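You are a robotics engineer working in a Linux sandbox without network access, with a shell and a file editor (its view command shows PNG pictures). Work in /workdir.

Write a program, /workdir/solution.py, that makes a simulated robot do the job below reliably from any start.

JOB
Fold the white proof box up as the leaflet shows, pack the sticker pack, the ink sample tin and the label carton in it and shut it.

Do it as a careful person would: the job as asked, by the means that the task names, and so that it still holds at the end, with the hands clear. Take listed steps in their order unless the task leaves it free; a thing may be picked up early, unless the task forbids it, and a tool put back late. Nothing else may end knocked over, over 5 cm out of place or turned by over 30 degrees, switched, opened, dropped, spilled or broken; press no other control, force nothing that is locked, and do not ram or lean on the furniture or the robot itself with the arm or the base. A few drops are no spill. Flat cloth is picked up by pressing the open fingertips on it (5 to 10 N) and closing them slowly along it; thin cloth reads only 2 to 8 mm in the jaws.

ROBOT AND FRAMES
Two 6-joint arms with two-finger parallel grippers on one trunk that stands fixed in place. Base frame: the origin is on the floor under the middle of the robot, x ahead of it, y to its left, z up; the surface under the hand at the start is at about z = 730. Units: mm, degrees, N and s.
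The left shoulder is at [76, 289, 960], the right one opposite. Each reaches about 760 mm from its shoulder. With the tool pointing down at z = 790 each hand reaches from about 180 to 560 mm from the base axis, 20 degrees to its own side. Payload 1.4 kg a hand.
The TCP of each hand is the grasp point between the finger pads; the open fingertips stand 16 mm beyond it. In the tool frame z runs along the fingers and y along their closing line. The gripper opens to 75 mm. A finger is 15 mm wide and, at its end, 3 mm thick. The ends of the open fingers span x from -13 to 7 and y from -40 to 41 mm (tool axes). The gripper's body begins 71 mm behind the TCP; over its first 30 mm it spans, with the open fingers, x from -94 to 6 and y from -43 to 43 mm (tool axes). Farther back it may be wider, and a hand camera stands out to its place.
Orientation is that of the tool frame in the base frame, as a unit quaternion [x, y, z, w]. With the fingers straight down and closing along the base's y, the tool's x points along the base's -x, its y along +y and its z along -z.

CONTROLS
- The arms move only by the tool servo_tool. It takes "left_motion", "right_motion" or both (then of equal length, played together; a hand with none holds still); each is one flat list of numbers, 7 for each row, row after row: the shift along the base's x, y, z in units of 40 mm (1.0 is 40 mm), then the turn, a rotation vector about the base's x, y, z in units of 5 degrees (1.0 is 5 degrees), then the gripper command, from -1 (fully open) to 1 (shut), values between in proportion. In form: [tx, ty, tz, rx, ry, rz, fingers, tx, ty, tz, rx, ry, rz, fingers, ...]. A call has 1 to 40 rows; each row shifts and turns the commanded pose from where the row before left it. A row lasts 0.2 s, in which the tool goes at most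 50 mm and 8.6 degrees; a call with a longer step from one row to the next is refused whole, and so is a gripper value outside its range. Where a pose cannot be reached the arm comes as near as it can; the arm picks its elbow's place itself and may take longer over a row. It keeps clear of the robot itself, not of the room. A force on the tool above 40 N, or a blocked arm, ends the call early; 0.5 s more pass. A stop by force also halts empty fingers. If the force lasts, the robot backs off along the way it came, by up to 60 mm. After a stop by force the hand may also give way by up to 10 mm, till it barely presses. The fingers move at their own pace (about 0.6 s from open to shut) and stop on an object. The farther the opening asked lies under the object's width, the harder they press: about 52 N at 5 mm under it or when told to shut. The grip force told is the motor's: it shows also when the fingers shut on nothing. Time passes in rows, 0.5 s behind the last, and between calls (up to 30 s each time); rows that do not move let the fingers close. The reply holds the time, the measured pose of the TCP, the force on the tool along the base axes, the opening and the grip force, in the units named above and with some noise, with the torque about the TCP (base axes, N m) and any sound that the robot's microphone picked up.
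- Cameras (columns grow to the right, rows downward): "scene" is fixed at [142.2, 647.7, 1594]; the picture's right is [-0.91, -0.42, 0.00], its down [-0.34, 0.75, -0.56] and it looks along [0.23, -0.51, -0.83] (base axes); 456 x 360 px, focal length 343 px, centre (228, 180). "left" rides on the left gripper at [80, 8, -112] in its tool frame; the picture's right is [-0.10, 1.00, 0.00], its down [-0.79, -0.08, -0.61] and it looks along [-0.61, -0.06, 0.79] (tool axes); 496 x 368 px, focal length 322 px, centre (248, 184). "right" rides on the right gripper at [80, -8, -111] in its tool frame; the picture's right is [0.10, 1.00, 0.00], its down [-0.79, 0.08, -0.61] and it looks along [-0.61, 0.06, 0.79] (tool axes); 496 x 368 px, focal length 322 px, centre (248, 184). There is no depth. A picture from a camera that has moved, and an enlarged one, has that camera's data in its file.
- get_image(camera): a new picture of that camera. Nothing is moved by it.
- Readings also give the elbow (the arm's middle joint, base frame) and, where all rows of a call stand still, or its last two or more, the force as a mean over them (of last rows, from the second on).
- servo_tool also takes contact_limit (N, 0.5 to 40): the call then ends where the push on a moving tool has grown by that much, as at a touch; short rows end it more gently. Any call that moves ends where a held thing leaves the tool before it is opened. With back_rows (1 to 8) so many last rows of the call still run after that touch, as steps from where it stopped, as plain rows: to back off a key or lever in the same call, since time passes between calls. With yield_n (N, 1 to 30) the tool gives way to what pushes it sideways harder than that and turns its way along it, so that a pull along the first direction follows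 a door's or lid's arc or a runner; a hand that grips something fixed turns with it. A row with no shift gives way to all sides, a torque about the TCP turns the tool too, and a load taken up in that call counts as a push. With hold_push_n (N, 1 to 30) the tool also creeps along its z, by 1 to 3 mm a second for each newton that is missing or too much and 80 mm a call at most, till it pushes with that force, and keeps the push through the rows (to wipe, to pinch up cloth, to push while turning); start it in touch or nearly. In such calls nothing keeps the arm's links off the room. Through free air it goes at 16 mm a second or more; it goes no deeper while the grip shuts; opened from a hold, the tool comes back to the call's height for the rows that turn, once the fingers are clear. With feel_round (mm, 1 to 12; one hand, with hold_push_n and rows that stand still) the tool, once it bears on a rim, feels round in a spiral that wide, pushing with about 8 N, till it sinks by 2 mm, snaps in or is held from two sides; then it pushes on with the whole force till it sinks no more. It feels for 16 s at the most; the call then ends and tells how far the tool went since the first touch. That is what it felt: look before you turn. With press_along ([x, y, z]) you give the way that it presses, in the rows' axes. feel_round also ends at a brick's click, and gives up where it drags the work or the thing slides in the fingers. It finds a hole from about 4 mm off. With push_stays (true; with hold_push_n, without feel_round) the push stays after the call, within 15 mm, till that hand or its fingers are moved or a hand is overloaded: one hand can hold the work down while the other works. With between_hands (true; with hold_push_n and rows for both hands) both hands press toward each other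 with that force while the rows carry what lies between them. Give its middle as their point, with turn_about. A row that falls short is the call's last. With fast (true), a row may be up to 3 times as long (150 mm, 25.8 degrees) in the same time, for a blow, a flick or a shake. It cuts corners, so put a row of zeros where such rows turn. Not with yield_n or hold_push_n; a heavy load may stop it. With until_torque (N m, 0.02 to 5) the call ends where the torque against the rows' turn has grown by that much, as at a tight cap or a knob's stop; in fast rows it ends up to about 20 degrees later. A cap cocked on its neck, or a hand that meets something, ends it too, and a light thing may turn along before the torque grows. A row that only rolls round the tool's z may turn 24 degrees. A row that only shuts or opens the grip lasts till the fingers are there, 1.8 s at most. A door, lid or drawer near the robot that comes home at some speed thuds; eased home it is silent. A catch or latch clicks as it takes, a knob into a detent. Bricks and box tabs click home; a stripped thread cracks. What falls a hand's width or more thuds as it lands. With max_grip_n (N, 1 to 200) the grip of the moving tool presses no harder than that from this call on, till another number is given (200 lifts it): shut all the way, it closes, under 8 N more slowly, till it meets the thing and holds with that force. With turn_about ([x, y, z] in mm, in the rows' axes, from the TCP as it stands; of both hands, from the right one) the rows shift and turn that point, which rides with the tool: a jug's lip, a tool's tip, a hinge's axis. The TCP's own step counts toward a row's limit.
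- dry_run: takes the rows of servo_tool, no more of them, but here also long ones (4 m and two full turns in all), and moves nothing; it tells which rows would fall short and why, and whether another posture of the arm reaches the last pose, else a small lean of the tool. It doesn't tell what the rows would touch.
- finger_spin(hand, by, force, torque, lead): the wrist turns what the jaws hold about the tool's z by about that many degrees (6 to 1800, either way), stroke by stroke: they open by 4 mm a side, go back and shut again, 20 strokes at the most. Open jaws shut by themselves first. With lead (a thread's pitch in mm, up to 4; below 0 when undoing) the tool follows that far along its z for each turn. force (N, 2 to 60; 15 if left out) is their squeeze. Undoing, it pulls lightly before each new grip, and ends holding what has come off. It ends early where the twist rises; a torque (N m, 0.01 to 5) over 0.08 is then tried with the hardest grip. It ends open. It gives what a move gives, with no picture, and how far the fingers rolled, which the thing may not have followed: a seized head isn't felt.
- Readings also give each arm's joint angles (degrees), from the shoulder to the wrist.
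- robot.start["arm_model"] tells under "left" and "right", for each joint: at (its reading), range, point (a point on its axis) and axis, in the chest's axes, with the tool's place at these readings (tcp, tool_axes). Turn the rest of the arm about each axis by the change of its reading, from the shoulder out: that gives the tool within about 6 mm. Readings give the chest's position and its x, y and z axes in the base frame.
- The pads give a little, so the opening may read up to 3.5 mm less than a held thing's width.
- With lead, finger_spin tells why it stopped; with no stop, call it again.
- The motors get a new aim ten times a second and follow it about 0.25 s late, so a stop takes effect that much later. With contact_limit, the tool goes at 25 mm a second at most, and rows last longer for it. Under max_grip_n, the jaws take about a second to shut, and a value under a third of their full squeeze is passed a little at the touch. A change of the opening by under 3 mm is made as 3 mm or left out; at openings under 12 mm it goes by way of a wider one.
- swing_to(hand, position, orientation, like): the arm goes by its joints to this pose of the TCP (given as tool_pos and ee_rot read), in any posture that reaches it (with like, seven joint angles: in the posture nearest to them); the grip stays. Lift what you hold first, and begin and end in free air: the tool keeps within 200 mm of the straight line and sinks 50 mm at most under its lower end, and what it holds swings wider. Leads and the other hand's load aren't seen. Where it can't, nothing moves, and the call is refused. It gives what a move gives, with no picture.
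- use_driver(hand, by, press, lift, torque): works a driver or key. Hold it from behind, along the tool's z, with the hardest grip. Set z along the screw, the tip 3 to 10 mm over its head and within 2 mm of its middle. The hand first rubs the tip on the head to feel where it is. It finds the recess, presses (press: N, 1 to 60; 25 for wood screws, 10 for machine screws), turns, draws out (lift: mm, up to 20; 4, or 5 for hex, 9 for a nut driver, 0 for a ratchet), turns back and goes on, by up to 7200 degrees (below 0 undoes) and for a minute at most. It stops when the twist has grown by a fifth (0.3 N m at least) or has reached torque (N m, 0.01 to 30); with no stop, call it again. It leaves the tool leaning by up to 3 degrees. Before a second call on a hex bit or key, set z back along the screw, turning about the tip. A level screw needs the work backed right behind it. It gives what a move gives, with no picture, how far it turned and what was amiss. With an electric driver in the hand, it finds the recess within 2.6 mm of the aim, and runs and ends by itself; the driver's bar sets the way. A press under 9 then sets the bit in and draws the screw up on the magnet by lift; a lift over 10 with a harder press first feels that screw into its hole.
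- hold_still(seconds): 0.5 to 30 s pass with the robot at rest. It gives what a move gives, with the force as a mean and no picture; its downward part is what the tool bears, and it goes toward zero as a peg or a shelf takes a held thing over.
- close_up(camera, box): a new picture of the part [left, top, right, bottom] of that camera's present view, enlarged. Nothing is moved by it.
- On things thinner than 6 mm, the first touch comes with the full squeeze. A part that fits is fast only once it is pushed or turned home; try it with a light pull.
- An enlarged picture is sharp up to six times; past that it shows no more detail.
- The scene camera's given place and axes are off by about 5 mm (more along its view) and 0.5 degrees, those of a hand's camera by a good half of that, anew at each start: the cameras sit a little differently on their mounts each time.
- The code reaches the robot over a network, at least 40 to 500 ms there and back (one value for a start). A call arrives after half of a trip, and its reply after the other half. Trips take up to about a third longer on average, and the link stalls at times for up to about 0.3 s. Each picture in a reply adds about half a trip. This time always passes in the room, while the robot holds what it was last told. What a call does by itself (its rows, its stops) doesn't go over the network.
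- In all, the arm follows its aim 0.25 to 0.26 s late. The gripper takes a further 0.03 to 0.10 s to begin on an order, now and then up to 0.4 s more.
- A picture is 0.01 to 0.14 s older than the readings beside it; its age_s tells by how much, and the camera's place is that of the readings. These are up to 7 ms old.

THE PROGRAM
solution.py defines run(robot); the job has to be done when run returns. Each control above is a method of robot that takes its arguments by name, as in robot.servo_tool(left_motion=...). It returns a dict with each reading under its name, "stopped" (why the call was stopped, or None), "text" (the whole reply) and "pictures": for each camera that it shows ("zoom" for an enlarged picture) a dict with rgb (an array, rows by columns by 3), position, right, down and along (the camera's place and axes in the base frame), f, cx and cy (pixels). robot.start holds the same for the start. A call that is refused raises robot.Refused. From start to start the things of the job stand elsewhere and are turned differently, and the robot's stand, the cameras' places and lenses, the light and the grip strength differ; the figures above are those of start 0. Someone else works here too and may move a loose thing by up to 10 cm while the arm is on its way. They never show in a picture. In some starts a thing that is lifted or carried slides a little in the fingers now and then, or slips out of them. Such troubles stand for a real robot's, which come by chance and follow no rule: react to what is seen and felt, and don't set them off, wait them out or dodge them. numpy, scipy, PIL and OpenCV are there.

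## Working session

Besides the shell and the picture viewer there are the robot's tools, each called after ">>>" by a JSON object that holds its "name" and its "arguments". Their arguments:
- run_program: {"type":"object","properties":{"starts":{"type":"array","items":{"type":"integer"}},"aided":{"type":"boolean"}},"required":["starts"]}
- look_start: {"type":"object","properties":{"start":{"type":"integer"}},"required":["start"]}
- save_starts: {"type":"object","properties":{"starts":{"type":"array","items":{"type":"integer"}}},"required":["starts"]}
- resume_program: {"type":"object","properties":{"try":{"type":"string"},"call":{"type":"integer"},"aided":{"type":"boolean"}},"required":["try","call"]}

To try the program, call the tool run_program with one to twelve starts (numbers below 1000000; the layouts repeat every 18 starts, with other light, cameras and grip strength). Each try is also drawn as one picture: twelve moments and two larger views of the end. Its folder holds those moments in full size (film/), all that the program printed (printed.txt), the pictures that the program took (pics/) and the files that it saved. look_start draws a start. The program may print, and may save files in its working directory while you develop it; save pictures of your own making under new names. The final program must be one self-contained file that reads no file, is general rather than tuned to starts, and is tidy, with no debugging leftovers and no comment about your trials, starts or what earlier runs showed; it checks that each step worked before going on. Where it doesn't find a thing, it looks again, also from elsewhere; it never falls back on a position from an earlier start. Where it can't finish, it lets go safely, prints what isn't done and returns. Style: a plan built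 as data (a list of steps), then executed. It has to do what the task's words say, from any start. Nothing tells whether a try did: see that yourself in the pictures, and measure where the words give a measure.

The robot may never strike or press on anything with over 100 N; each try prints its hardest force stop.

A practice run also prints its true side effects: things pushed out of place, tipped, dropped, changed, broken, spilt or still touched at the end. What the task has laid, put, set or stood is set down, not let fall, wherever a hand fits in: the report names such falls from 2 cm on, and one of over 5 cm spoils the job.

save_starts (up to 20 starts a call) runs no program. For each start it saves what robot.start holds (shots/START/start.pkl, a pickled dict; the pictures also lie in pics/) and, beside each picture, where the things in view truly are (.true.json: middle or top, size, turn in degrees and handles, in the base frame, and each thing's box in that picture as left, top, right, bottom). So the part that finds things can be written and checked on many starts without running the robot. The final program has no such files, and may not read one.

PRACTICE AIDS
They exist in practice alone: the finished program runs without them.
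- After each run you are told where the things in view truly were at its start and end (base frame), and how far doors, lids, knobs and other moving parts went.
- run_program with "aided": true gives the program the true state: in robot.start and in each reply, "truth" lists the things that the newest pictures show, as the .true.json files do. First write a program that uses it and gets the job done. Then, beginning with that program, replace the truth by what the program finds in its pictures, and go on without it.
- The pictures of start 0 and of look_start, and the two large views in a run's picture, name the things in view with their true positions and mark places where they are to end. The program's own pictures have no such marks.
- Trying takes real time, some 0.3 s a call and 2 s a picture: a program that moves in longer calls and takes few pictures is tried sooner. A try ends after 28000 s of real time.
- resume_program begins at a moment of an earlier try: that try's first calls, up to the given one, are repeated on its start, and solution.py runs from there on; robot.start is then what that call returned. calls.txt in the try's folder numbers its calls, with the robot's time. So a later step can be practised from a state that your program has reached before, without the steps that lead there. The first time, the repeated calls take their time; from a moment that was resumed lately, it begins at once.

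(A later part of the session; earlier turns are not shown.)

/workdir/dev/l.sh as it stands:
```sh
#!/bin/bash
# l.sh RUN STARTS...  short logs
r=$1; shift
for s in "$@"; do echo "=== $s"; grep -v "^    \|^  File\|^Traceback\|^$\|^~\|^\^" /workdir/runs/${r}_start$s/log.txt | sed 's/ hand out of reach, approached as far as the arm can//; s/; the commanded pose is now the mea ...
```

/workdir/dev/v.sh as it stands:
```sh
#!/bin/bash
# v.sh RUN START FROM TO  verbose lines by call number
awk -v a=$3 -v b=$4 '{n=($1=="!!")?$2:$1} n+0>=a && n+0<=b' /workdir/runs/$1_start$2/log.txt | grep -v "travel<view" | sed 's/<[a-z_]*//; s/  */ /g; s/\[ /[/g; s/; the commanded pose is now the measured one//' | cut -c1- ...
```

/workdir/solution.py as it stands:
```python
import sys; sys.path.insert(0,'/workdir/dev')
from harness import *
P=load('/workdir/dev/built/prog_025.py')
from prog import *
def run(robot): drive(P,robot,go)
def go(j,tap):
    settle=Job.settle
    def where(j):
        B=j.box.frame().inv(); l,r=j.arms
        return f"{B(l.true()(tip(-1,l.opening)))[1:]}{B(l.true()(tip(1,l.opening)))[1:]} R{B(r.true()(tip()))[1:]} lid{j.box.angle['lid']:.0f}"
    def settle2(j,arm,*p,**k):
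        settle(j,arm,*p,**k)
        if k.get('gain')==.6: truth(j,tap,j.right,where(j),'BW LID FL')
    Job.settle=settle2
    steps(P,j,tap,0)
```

```bash
cd /workdir; cat dev/harness.py 2>/dev/null | head -150; ls dev
```

```text
"""development harness: logging, truth, checkpoints.  Loaded by a stub solution.py"""
import sys,os,pickle,traceback,importlib.util,time,inspect
import numpy as np
sys.path.insert(0,'/workdir/dev')
from an import boxpose
np.set_printoptions(precision=1,suppress=True,linewidth=200)
SHORT={'left side':'LS','right side':'RS','front wall':'FW','wall top':'WT','inner wall':'IW','back wall':'BW','lid':'LID','lid flap':'FL','left lid wing':'LW','right lid wing':'RW','left front ear':'LFE','right front ear':'RFE','left back ear':'LBE','right back ear':'RBE'}
def load(path):
    spec=importlib.util.spec_from_file_location('prog',path); P=importlib.util.module_from_spec(spec); sys.modules['prog']=P; spec.loader.exec_module(P); return P
class Tap:
    """counts calls, records pictures and truth"""
    def __init__(s,r): s.r=r; s.n=0; s.start=r.start; s.Refused=r.Refused; s.rec=[]; s.truth={}; s.fresh=set(); s.seen=set(); s.t=0; s.last=''; s.job=None; s.log=open('log.txt','w'); s.take(r.start)
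    def say(s,*a,v=0): print(('    ' if v else '')+' '.join(str(x) for x in a),file=s.log,flush=True)
    def take(s,r):
        if r.get('truth'):
            s.truth.update({t['name']:t for t in r['truth']}); s.fresh={t['name'] for t in r['truth']}
    def pose(s):
        if 'white proof box' not in s.fresh: return None
        o,y=boxpose([s.truth[k] for k in s.fresh]); return np.array([o[0],o[1],y])
    def angles(s): return {k:s.truth['white proof box '+k]['now'] for k in SHORT if 'white proof box '+k in s.fresh}
    def __getattr__(s,k):
        f=getattr(s.r,k)
        def g(**a):
            s.n+=1; r=f(**a); s.t=r.get('time',s.t)
            if k in('get_image','close_up'):
                s.take(r); j=s.job
                s.rec.append(dict(n=s.n,cam=a['camera'],pic=list(r['pictures'].values())[0],truth=r.get('truth'),q={x.hand:x.q.copy() for x in j.arms},w={x.hand:x.opening for x in j.arms},err={x.hand:x.error.copy() for x in j.arms},pose=j.box.pose.copy(),angle=dict(j.box.angle)))
            elif k=='dry_run':
                if 'would fall short' in r['text']: s.say('dry',r['text'][:170],v=1)
            else:
                ex=[l[:170] for l in r['text'].split('\n') if l and not l.startswith(('time','left_','right_','chest','left joints allow','right joints allow','stops so','head pan')) and (l not in s.seen or 'hardest' not in l)]; s.seen|=set(r['text'].split('\n'))&{l for l in r['text'].split('\n') if 'hardest' in l}
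                if ex: s.say('  !!',s.n,caller(),*ex)
            return r
        return g
def caller():
    out=[]; f=sys._getframe(1)
    while f:
        if f.f_globals.get('__name__') in('prog',) or f.f_code.co_name=='go':
            if f.f_code.co_name not in('play','move','run','<genexpr>','do','<listcomp>'): out.append(f.f_code.co_name)
        f=f.f_back
    return '<'.join(out[:2])
def why(P,j,reach):
    arm=reach.arm; pts=np.r_[j.box.raised(reach.but),j.things]; out=[]; beside=P.spheres(j.other(arm),j.other(arm).q)
    for o in reach.options:
        M=[]; Ts=reach.poses(*o)
        for T in Ts:
            q,m=arm.solve(T); S=P.spheres(arm,q); M.append([m,P.room(T,pts)-3,P.trunk_gap(S[:-2])/2,P.gap(S,beside)/2])
        for q in P.aims(arm,Ts,reach.press): S=P.spheres(arm,q); M.append([99,99,P.trunk_gap(S[:-2])/2,P.gap(S,beside)/2])
        M=np.array(M); out.append((M.min(),o,M.min(0),M.argmin(0)))
    r=max(out,key=lambda r:r[0]); return f'{np.array(r[1],float)} ik,room,trunk,other {r[2]} {r[3]}'
def instrument(P,tap):
    H=P.Hands; play=H.play; choose=H.choose
    def play2(j,*parts,**o):
        r=play(j,*parts,**o); B=j.box.frame().inv()
        for a,_ in parts:
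            tap.say(tap.n,caller(),a.hand[0],B(a.true()(P.tip())),'miss',B.R@(a.true()(P.tip())-a.true(a.goal)(P.tip())),'w',a.opening,'F',np.round(B.R@a.force),'dq',a.q-a.goal,v=1)
        return r
    def choose2(j,reach):
        reach=reach._replace(options=list(reach.options)); arm,poses=reach.arm,reach.poses
        try: o=choose(j,reach)
        except P.Trouble: tap.say('  why',caller(),why(P,j,reach)); raise
        if not caller().startswith('peer'): tap.last=getattr(poses,'__qualname__','').split('.')[1]+str([round(float(v)) for v in o]).replace(' ','')
        tap.say('choose',caller(),arm.hand[0],np.array(o,float),'ease %.1f'%next(j.rated(reach._replace(options=[o]),False))[1],v=1); return o
    H.play=play2; H.choose=choose2
    route=P.Job.route
    def route2(j,needs):
        t=time.process_time(); r=route(j,needs)
        if r[0] is not None or r[1]<len(needs): tap.say('  route',needs[0][1].__name__,f'{r[1]}/{len(needs)}',needs[r[1]][1].__name__ if r[1]<len(needs) else '',j.box.pose,'->',r[0],'%.0fs'%(time.process_time()-t))
        return r
    P.Job.route=route2
    if hasattr(P.Eyes,'look'):
        look=P.Eyes.look
        def look2(j,*a,**k):
            old=dict(j.box.angle); n=len(tap.rec); r=look(j,*a,**k); tp=tap.pose(); ta=tap.angles()
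            if tp is not None:
                if not hasattr(j,'gauge'): j.gauge=j.box.pose-tp
                tp=tp+j.gauge
            tap.rec[-1]['after']=(j.box.pose.copy(),dict(j.box.angle))
            tap.say(f'  {tap.last} p{n}-{len(tap.rec)-1} t{tap.t:.0f}',j.box.pose,'' if tp is None else f'e{j.box.pose-tp}','s%.2f'%r.share(),
                    *[f"{v}={j.box.angle[k]:.0f}"+(f"({ta[k]:.0f})" if k in ta else '') for k,v in SHORT.items() if abs(j.box.angle[k]-old[k])>3 or abs(j.box.angle[k]-ta.get(k,j.box.angle[k]))>4])
            return r
        P.Eyes.look=look2
    glance=P.Eyes.glance
    def glance2(j,arm):
        old=j.box.pose.copy(); r=glance(j,arm); tp=tap.pose()
        tap.say(f'  glance p{len(tap.rec)-1} s%.2f n%.0f'%(r.share(),r.matched.sum()),'by',r.box.pose-old,'' if tp is None else f'e{r.box.pose-tp-j.gauge}'); return r
    P.Eyes.glance=glance2
def mark(tap,note=''):
    j=tap.job; pickle.dump(({k:v for k,v in vars(j).items() if k!='robot'},tap.truth),open(f'state_{tap.n}.pkl','wb')); tap.say('==',tap.n,f't{tap.t:.0f}',note)
def drive(P,robot,go,resume=None,cls='Job'):
    tap=Tap(robot); instrument(P,tap); C=getattr(P,cls)
    if isinstance(resume,list):
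        def off(r):
            d=pickle.load(open(f'/workdir/runs/{r[0]}/state_{r[1]}.pkl','rb'))[0]
            return sum(np.abs(a.q-np.array(robot.start[a.hand+'_joint angles'])[P.JOINTS]).sum() for a in d['arms'])
        resume=min(resume,key=off); tap.say('resume',resume,'off %.1f'%off(resume))
    if resume:
        j=C.__new__(C); d,tap.truth=pickle.load(open(f'/workdir/runs/{resume[0]}/state_{resume[1]}.pkl','rb')); vars(j).update(dict(failed=[],shunned=[],chosen=None),**d); j.robot=tap; tap.n=resume[1]
        for a in j.arms: a.push=getattr(a,'push',())
    else:
        j=C(tap); pickle.dump({k:v for k,v in robot.start.items()},open('start.pkl','wb'))
    tap.job=j
    try: go(j,tap)
    except Exception: tap.say(traceback.format_exc()[-600:])
    finally: pickle.dump(tap.rec,open('rec.pkl','wb')); tap.say('end',tap.n,f't{tap.t:.0f}')
def steps(P,j,tap,first,last=99):
    P.print=lambda *a: (tap.say('PRINT',*a),mark(tap,'trouble'))
    for i,(what,*how) in list(enumerate(P.PLAN))[first:last]:
        j.attempt(*how)
        if i==0: tap.say('blank',j.box.pose,tap.pose(),'edge',j.edge,'pics',len(tap.rec)); j.look(j.left)
        mark(tap,f'{i} {what}')
    j.leave()
def truth(j,tap,arm,note='',keys=None):
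    """a picture only for the sake of the truth"""
    tap.get_image(camera=arm.hand); ta=tap.angles(); tp=tap.pose()
    if tp is not None and hasattr(j,'gauge'): tp=tp+j.gauge-j.box.pose
    tap.say('  T',tap.n,note,f'p{len(tap.rec)-1}',tp,*[f'{SHORT[k]}={v:.0f}' for k,v in ta.items() if (SHORT[k] in keys.split() if keys else abs(v)>2)])
EARS_DONE=[('080_start0',793),('080_start6',971),('080_start10',1011),('080_start11',669),('080_start13',791),('080_start16',750)]
8_lid_090.txt
8_lid_with_stand.txt
__pycache__
an.py
base.py
built
cal.pkl
cal2.pkl
calfit.py
calrun.py
core.py
devjob.py
ed.py
harness.py
kin.py
l.sh
lib.py
maps.py
mock.py
off.py
offline.py
old
ops.py
pics.py
rat.py
rig.py
show.py
states
t.sh
tail.sh
v.sh
vis.py
x_all.py
x_flex.py
x_front.py
x_lid.py
x_rat.py
x_shut.py
x_sides.py
x_survey.py
```

```bash
cd /workdir; dev/v.sh 095 1 684 722; N=45 W=150 dev/l.sh 095 7 | tail -32
```

```text
 684 roll_front r [-39.3 -174.9 23.4] miss [0.7 0.7 3.5] w 0.0 F [-0. -3. -1.] dq [-0.3 -0.3 0.1 -0.3 -0.9 -0.1]
 685 roll_front r [-38.7 -155.7 53.6] miss [1.3 1.8 -1. ] w 0.0 F [-1. -3. -3.] dq [-0.1 0.5 -0.2 -0.8 -0.3 -0.3]
 686 roll_front r [-38.7 -147.3 65.1] miss [1.4 2.6 -0.7] w 29.7 F [2. -1. -2.] dq [0.2 0.3 -0.1 -0.8 0.3 -0.2]
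 687 roll_front r [-38.9 -133.8 70.2] miss [1.1 -0.6 -2.7] w 49.7 F [2. 0. -0.] dq [-0.3 0.4 0.1 -0.5 -0.3 -0.3]
 688 roll_front r [-40.3 -110.2 77.7] miss [-0.3 1.9 0.8] w 55.7 F [-0. -3. 1.] dq [0. 0.1 0. -0.6 -0.4 -0.1]
 689 roll_front r [-40.4 -86.1 74.7] miss [-0.4 4.5 -1. ] w 55.7 F [-1. -5. 1.] dq [0.2 0.5 -0.2 -1.2 -0.3 -0.2]
 690 roll_front r [-40.7 -77.6 67.7] miss [-0.7 3.7 -1.6] w 55.7 F [-1. -3. 4.] dq [0.1 0.3 0.2 -1.3 -0.5 -0.3]
 691 roll_front r [-41.7 -76.2 52.9] miss [-1.7 2.6 -10. ] w 55.9 F [2. 1. 3.] dq [0.2 1. 0.8 -2.1 -0.4 -0.1]
 692 settle r [-41.4 -78.4 52.2] miss [-1.4 0.4 -10.7] w 55.9 F [0. 0. 4.] dq [0.1 1. 0.8 -1.6 -0.3 0.2]
 693 settle r [-42.4 -81.6 53.3] miss [-2.4 -2.8 -9.6] w 55.9 F [-0. -4. 3.] dq [0.2 1. 0.2 -0. 0.1 0.1]
 694 settle r [-41.7 -83.1 54.5] miss [-1.7 -4.3 -8.4] w 55.9 F [2. 4. 2.] dq [0.1 0.9 -0. 0.6 0.2 0.2]
 695 settle r [-41.7 -83.2 54.5] miss [-1.7 -4.4 -8.4] w 55.9 F [1. 0. 2.] dq [0.1 0.9 -0. 0.6 0.2 0.1]
 696 settle r [-41.4 -83.8 55.6] miss [-1.4 -5. -7.3] w 55.9 F [3. 6. 2.] dq [-0. 0.7 0.1 0.7 0.1 0.1]
 697 roll_front r [-42.3 -92.5 58.4] miss [-2.3 -14.6 2.7] w 51.9 F [2. 2. 6.] dq [-0.3 -0.7 0.1 3.6 0.2 -0.5]
 698 settle r [-41.9 -88.4 56.3] miss [-1.9 -10.6 0.6] w 51.9 F [0. -0. 6.] dq [-0.2 -0.5 0.4 2.2 0.1 -0.5]
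 699 settle r [-41.9 -84.4 55. ] miss [-1.9 -6.6 -0.7] w 51.9 F [-1. -2. 8.] dq [-0. -0.1 0.1 1.5 0.2 -0.3]
 700 settle r [-41.6 -83.8 54.3] miss [-1.6 -6. -1.4] w 51.9 F [1. -1. 6.] dq [-0. -0. 0.1 1.3 0.2 -0.2]
 701 settle r [-42. -80.7 52.4] miss [-2. -2.9 -3.3] w 51.9 F [-0. -0. 5.] dq [0.1 0.2 0.3 0.3 -0. -0.2]
 702 roll_front r [-40. -79.6 50.6] miss [0. -2.8 4. ] w 46.2 F [0. 3. 11.] dq [-0.1 -0.5 -0. 0.9 -0.1 -0.4]
 703 roll_front r [-38.9 -80.4 50.9] miss [1.1 -4.1 13.4] w 37.0 F [-2. 0. 11.] dq [-0.6 -1.5 -0.2 2. -0.9 -0.5]
 704 settle r [-38.9 -80.6 50.3] miss [1.1 -4.3 12.7] w 37.0 F [-2. -1. 13.] dq [-0.3 -1.2 -0.6 2.3 0. -0.4]
 705 settle r [-39.2 -79.7 49.4] miss [0.8 -3.4 11.9] w 36.7 F [-3. -1. 14.] dq [-0.2 -0.7 -1.4 2.7 0.1 -0.3]
 706 settle r [-39.4 -85.7 14. ] miss [0.6 -9.4 -23.6] w 36.5 F [1. 8. 6.] dq [-0.1 2.2 1. -0.9 1.1 0.4]
 707 settle r [-39.7 -86.3 12.7] miss [0.3 -10.1 -24.9] w 36.5 F [0. 2. 2.] dq [-0.1 2.2 1.3 -1.1 1.1 0.4]
 708 settle r [-40.3 -86.2 15.6] miss [-0.3 -9.9 -22. ] w 36.5 F [0. 3. 0.] dq [-0.1 2.1 0.8 -0.4 0.9 0.4]
 709 roll_front r [-39.2 -83.5 21.9] miss [0.8 -6.2 -7.8] w 26.4 F [0. 3. -0.] dq [-0.4 0.4 0.9 -0.1 -0.3 0.1]
 710 settle r [-39.6 -83.8 21.7] miss [0.4 -6.5 -8. ] w 26.4 F [2. 5. 0.] dq [-0.2 0.4 1. -0.1 0.2 0.1]
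 711 settle r [-40.1 -83.6 26. ] miss [-0.1 -6.3 -3.7] w 26.4 F [1. 6. 1.] dq [-0.1 0.4 0. 1. 0.3 0.1]
 712 settle r [-40.4 -84.2 27.7] miss [-0.4 -6.9 -2. ] w 26.4 F [-1. -3. 0.] dq [-0.1 0.2 0. 1.3 0.3 0.1]
 713 settle r [-40.5 -82.9 28.8] miss [-0.5 -5.6 -0.9] w 26.2 F [1. 3. 2.] dq [-0. -0.2 0.6 0.7 0.4 -0. ]
 714 settle r [-40.2 -81.4 31.3] miss [-0.2 -4.1 1.6] w 26.2 F [-1. -3. 0.] dq [-0. 0.1 -0.6 1.4 0.3 -0.1]
 !! 715 roll_front stopped in row 2 (right hand): the held thing left the tool
 718 roll_front l [2.1 51.2 -3.6] miss [2. 6.1 -8.8] w 0.0 F [3. 2. 16.] dq [0. 0.4 -0.3 -1.9 2. -0. ]
 718 roll_front r [-40.5 -80.6 32.3] miss [0. 0. 0.] w 18.5 F [0. -1. 0.] dq [0. 0. 0. 0. 0. 0.]
 719 settle r [-39.8 -80.3 31.9] miss [0.2 -0. 7.9] w 18.5 F [1. 3. 6.] dq [0.1 -0.9 0.1 0.6 0.4 -0.1]
 720 settle r [-40. -80.9 31. ] miss [0. -0.5 7. ] w 18.5 F [-3. -5. 5.] dq [0.1 -0.7 -0.1 0.8 0.4 -0.1]
 721 settle r [-39.8 -80.4 31.4] miss [0.2 -0.1 7.5] w 18.5 F [-2. -4. 6.] dq [0.1 -0.7 -0.2 0.8 0.4 -0.1]
 722 settle r [-40.1 -80.3 31.3] miss [-0.1 0. 7.3] w 18.5 F [-2. -2. 7.] dq [0. -0.7 -0.2 0.8 -0. -0.1]
 ratchet[0,-1,52] p91 [386.8 136.4 -2.4] e[-1.9 1.3 -0.5] s0.93 WT=87(80) RW=29(26)
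 !! 785 ratchet<fold_up stopped in row 15 (left hand): the held thing left the tool
 ratchet[0,-1,52] p93 [382.2 135.2 -1. ] e[-3.4 0.8 -0.4] s0.84 WT=87(80) RW=54(60)
 roll[0,-1,152] p95 [387.1 137.3 -0.7] e[-2.6 -0.1 -0.4] s0.87 WT=87(80) RW=90(91)
== 810 t1736 6 fold the right wing of the lid
 ratchet[20,1,52] p97 [386.6 138.9 -0.7] e[-2.8 0.9 -0.4] s0.86 WT=87(80) FL=28(28)
 ratchet[20,1,52] p99 [386.4 139.3 -0.8] e[-3. 1.3 -0.4] s0.86 WT=87(80) FL=65(65)
== 849 t1820 7 fold the flap of the lid
 lift_lid[-1,0] p101 [391.3 138.1 -1. ] e[ 2.7 1.1 -0.5] s0.84 FW=98(90) WT=87(80) IW=88(100) BW=9 FL=58(65)
 swing_lid[40] p103 [390.1 133.6 -1.9] e[ 2.5 -1.3 -0.4] s0.73 FW=99(90) WT=87(80) IW=88(100) FL=64(65) RFE=87(90)
== 891 t1916 8 raise the back wall and the lid
PRINT Once more, since the sticker pack is not in the box
== 961 t1988 trouble
 transfer[180,-30,0,0] p119 [390.7 134.8 -1.9] e[ 3.2 -0.2 -0.3] s0.75 FW=98(90) WT=87(80) IW=88(100)
 route transfer 6/6 [390.7 134.8 -1.9] -> [400. 100. 0.] 2s
 carry[0,0,-1,0] p121 [397.1 101.1 0.1] e[ 0.5 0.1 -0.3] s0.70 WT=88(80)
 why pack<attempt [ 0. 30. -8. 180.] ik,room,trunk,other [ 2.1 13.9 3.5 7.4] [0 3 3 2]
PRINT Once more, since the right hand does not reach
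== 985 t2032 trouble
 carry[0,0,-1,0] p123 [399.5 100.9 -0.2] e[ 2.9 -0. -0.6] s0.72 FW=99(90) WT=88(80) IW=90(100) RFE=85(90)
 route transfer 6/6 [399.5 100.9 -0.2] -> [360. 100. 0.] 2s
 carry[1,0,1,0] p125 [365.2 105.2 0.2] e[ 0.6 1.2 -0.2] s0.66 FW=99(90) WT=88(80) IW=90(100)
 why pack<attempt [ 0. 30. 8. 180.] ik,room,trunk,other [ 5.6 14.3 -12.2 -8.2] [0 3 3 2]
PRINT Once more, since the right hand does not reach
== 1010 t2081 trouble
 carry[1,0,1,0] p127 [367.3 105. -0.1] e[ 2.7 1. -0.6] s0.74 FW=99(90) WT=89(80) IW=90(100) RFE=84(90)
 route transfer 6/6 [367.3 105. -0.1] -> [340. 140. 0.] 3s
 carry[1,-25,1,0] p129 [340.3 139.7 0.3] e[-0.3 -0.3 -0.1] s0.67 FW=99(90) WT=89(80) IW=90(100)
 why pack<attempt [ 0. 20. 8. 180.] ik,room,trunk,other [ 8.9 20.7 -8.5 -13.5] [2 3 3 2]
n attempt
prog.OutOfReach: the right hand does not reach
end 1032 t2129
```

```bash
cd /workdir; for s in 0 2 5 8 12 14 16; do echo == $s; awk '/turn the four ears in/{f=1} f' runs/095_start$s/log.txt | grep -v "^    \|^  File\|^Traceback\|^$\|^~\|^\^" | sed 's/; the commanded pose is now the measured one//; s/ (the readings are from after the stop)//; s/ p\([0-9]*\)-\([0-9]*\) t[0-9]*/ p\2/; s/  */ /g' | cut -c1-150 | awk '{print} /trouble/{exit}'; done
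```

```text
== 0
== 391 t882 3 turn the four ears in
 ratchet[-15,-1,46] p58 [378.4 199.8 1.1] e[2.1 0.1 0.2] s0.74 IW=20(22)
 route roll_front 2/2 [378.4 199.8 1.1] -> [400. 200. 0.] 0s
 carry[1,0,-1,0] p59 [399.2 199.5 0.6] e[0.5 1.2 0.2] s0.85
 !! 486 settle<roll_front stopped in row 1 (right hand): the held thing left the tool
 !! 490 roll_front<lock_front stopped in row 4 (right hand): the held thing left the tool
 glance p60 s0.56 n66 by [-1.6 9.8 2. ] e[-0.5 11.6 1.9]
PRINT Once more, since the box is not to be made out
== 548 t1151 trouble
== 2
== 919 t1679 3 turn the four ears in
 !! 933 ratchet<fold_up stopped in row 7 (left hand): the held thing left the tool
 ratchet[0,-1,40] p118 [366.8 197.8 -15. ] e[-1.2 0.9 0.3] s0.76 RFE=85(84)
 ratchet[-15,-1,46] p120 [392.9 206.9 -22.1] e[-1.6 0.9 0.3] s0.71 IW=7(9)
 ratchet[-15,-1,40] p122 [405.5 217. -23.7] e[-1.2 1.2 0.1] s0.81 IW=20(21)
 route roll_front 2/2 [405.5 217. -23.7] -> [420. 220. -15.] 0s
 carry[0,0,1,0] p123 [418.8 221.4 -15.1] e[-2.5 0. -0.1] s0.83
PRINT Once more, since the inner wall has not come down
== 1049 t1874 trouble
== 5
== 438 t838 3 turn the four ears in
 ratchet[-15,-1,46] p59 [403.1 181.2 -16.3] e[ 2.5 -1.4 -0.1] s0.72 IW=23(22) RFE=86(85)
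 route roll_front 2/2 [403.1 181.2 -16.3] -> [440. 180. -15.] 0s
 carry[0,0,1,0] p60 [437.6 178.7 -15.8] e[ 2.2 -1.1 -0.4] s0.82
PRINT Once more, since the inner wall has not come down
== 521 t958 trouble
== 8
== 411 t839 3 turn the four ears in
 !! 414 travel<park right hand out of reach, approached as far as the arm can: row 1 (row 1: the arm would meet the robot's body; short by 5.0 mm and 
 ratchet[-15,-1,46] p56 [432.7 290.9 -0.9] e[-0.7 -0.3 0.6] s0.78 IW=14(17) RFE=85(85)
 ratchet[0,-1,33] p58 [433.5 290.9 -1.2] e[-1.2 -1.3 0.3] s0.78 IW=27(27)
 route roll_front 2/2 [433.5 290.9 -1.2] -> [420. 260. 7.5] 0s
 carry[0,0,1,0] p59 [419.6 260.3 7.2] e[-0.5 -1. 0. ] s0.78
 !! 511 roll_front<lock_front stopped in row 3 (right hand): the held thing left the tool
 !! 520 roll_front<lock_front stopped in row 3 (right hand): the held thing left the tool
PRINT Once more, since the inner wall has not come down
== 535 t1028 trouble
== 12
== 420 t926 3 turn the four ears in
 ratchet[-15,-1,46] p60 [438.7 231.7 -6.2] e[-2.1 -0.7 0.4] s0.79 IW=9(11) RFE=83(83)
 ratchet[-15,-1,38] p62 [439.3 230.3 -6.2] e[-1.5 -0.3 0.3] s0.79 IW=26(25)
PRINT Once more, since the inner wall has not come down
== 524 t1093 trouble
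== 14
== 477 t942 3 turn the four ears in
 ratchet[-15,-1,44] p67 [422.9 251.4 -27. ] e[ 1.7 -0.6 0.1] s0.65 IW=22(20) RFE=77(65)
 route roll_front 2/2 [422.9 251.4 -27. ] -> [440. 220. -15.] 0s
 carry[0,0,1,0] p68 [439.4 222.5 -14.8] e[ 2. -1.2 -0.3] s0.71 RFE=77(65)
PRINT Once more, since the inner wall has not come down
== 574 t1071 trouble
== 16
== 451 t862 3 turn the four ears in
 ratchet[-15,-1,45] p63 [402.7 237. -16. ] e[ 0.1 -1.1 -0.1] s0.70 IW=22(21) RFE=84(83)
 route roll_front 2/2 [402.7 237. -16. ] -> [420. 240. -7.5] 0s
 carry[0,0,1,0] p64 [416.1 238.7 -8.1] e[-1.3 -2.6 -0.4] s0.80
 route roll_front 2/2 [416.1 238.7 -8.1] -> [420. 240. -7.5] 0s
 carry[0,0,1,0] p65 [419.5 239.4 -7.7] e[-1.1 -1.9 -0.4] s0.81
 !! 549 settle<roll_front stopped in row 1 (right hand): the held thing left the tool
 !! 554 settle<roll_front stopped in row 1 (right hand): the held thing left the tool
 !! 563 settle<roll_front stopped in row 1 (right hand): the held thing left the tool
PRINT Once more, since the inner wall has not come down
== 574 t1026 trouble
```

```bash
cd /workdir; ls runs/095_start1/film; cat dev/x_front.py; cat dev/off.py; for s in 2 5; do grep -n "roll_front\|settle r" runs/095_start$s/log.txt | head -3; done
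```

```text
00_0s.png
01_49s.png
02_83s.png
03_141s.png
04_235s.png
05_330s.png
06_523s.png
07_683s.png
08_841s.png
09_1049s.png
10_1228s.png
11_1497s.png
def run(robot): drive(P,robot,go,EARS_DONE+[('085_start13',865)])
def go(j,tap):
    left,right=j.arms
    settle,move=Job.settle,Job.move
    def st(arm,note):
        C=j.box.crease('front wall')
        truth(j,tap,right,f'{note} {arm.hand[0]} {C.inv()(arm.true()(tip()))} w{right.opening} F{np.round(C.R.T@arm.force)}','FW WT IW RFE RS')
    def settle2(j,arm,T,*a,**k):
        settle(j,arm,T,*a,**k)
        if k.get('gain')==.5: st(arm,f'miss {arm.miss(T):.0f}')
    def move2(j,arm,*w,**k):
        r=move(j,arm,*w,**k)
        if k.get('max_grip_n')==20: st(left if caller().startswith('press') else right,'press')
        return r
    Job.settle,Job.move=settle2,move2
    rf=Job.roll_front
    def rf2(j,arm): mark(tap,'held'); rf(j,arm); mark(tap,'pinched')
    rf2.reach=rf.reach; rf2.__name__='roll_front'; Job.roll_front=rf2
    if left.wrench.any():
        j.roll_front(right); j.let_go(left); j.press_top(left,right); j.park(right); j.look(left, 'front wall', at=(0, -50, 20))
        if j.box.angle['front wall']<82: return
    else: j.lock_front()
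    mark(tap,'4 front')
    Job.settle,Job.move=settle,move
    steps(P,j,tap,5)
"""import in a script: P = current sources, state(run,n) -> Job without a robot"""
import sys,os,glob,pickle,numpy as np
sys.path.insert(0,'/workdir/dev'); import harness
from harness import SHORT
os.makedirs('/tmp/mock',exist_ok=True)
code='\n\n'.join(open(f).read() for f in sorted(glob.glob('/workdir/src/[0-9]*.py'))); path=f'/tmp/mock/p{os.getpid()}.py'; open(path,'w').write(code)
P=harness.load(path)
def state(run,n):
    d,truth=pickle.load(open(f'/workdir/runs/{run}/state_{n}.pkl','rb')); j=P.Job.__new__(P.Job); vars(j).update(dict(failed=[],shunned=[],chosen=None),**d); return j
def records(run): return pickle.load(open(f'/workdir/runs/{run}/rec.pkl','rb'))
def picture(j,r):
    for a in j.arms: a.q=r['q'][a.hand]; a.opening=r['w'][a.hand]; a.error=r['err'][a.hand]
    arm=j.left if r['cam']=='left' else j.right
    return P.Picture(arm,r['pic'],P.silhouette(arm,j.other(arm)))
def angles(r): return {x['name'][16:]:x['now'] for x in r['truth'] if 'now' in x}
def overlay(box,pic,camera=None,k=1.5):
    import cv2
    old=pic.camera
    if camera is not None: pic.camera=camera
    im=cv2.resize(np.ascontiguousarray(pic.rgb[:,:,::-1]),None,fx=k,fy=k,interpolation=cv2.INTER_CUBIC)
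    Q,T,panel,signed=P.marks(box,pic)
    for p in pic.pixels(Q): cv2.circle(im,tuple(np.int32(np.clip((p+.5)*k,-99,9999))),1,(0,0,255),-1)
    pic.camera=old; return im
def sheet(ims,c=2):
    import cv2
    while len(ims)%c: ims.append(ims[0]*0)
    cv2.imwrite('/tmp/p.png',np.vstack([np.hstack(ims[i:i+c]) for i in range(0,len(ims),c)]))
770:  route roll_front 2/2  [405.5 217.  -23.7] -> [420. 220. -15.] 0s
782:    996 travel<roll_front r [ -40.9 -204.3    3.9] miss [-0.9 -1.  -0. ] w 0.0 F [-1. -1.  2.] dq [ 0.1 -0.1  0.3 -0.3  0.   0.2]
783:    997 roll_front<lock_front r [ -41.1 -181.6    3.1] miss [-1.1 -1.2 -0.9] w 0.0 F [ 0. -2.  1.] dq [ 0.  -0.   0.2  0.  -0.1 -0.2]
338:  route roll_front 2/2  [403.1 181.2 -16.3] -> [440. 180. -15.] 0s
350:    472 travel<roll_front r [ -41.1 -203.3    2.5] miss [-1.1  0.2 -1.6] w 0.0 F [ 0. -1.  2.] dq [ 0.3  0.2  0.2 -0.3  0.4  0.3]
352:    474 roll_front<lock_front r [ -39.6 -181.8    3.7] miss [ 0.4 -1.3 -0.3] w 0.0 F [-1. -2.  2.] dq [-0.2  0.   0.1 -0.  -0.3 -0.3]
```

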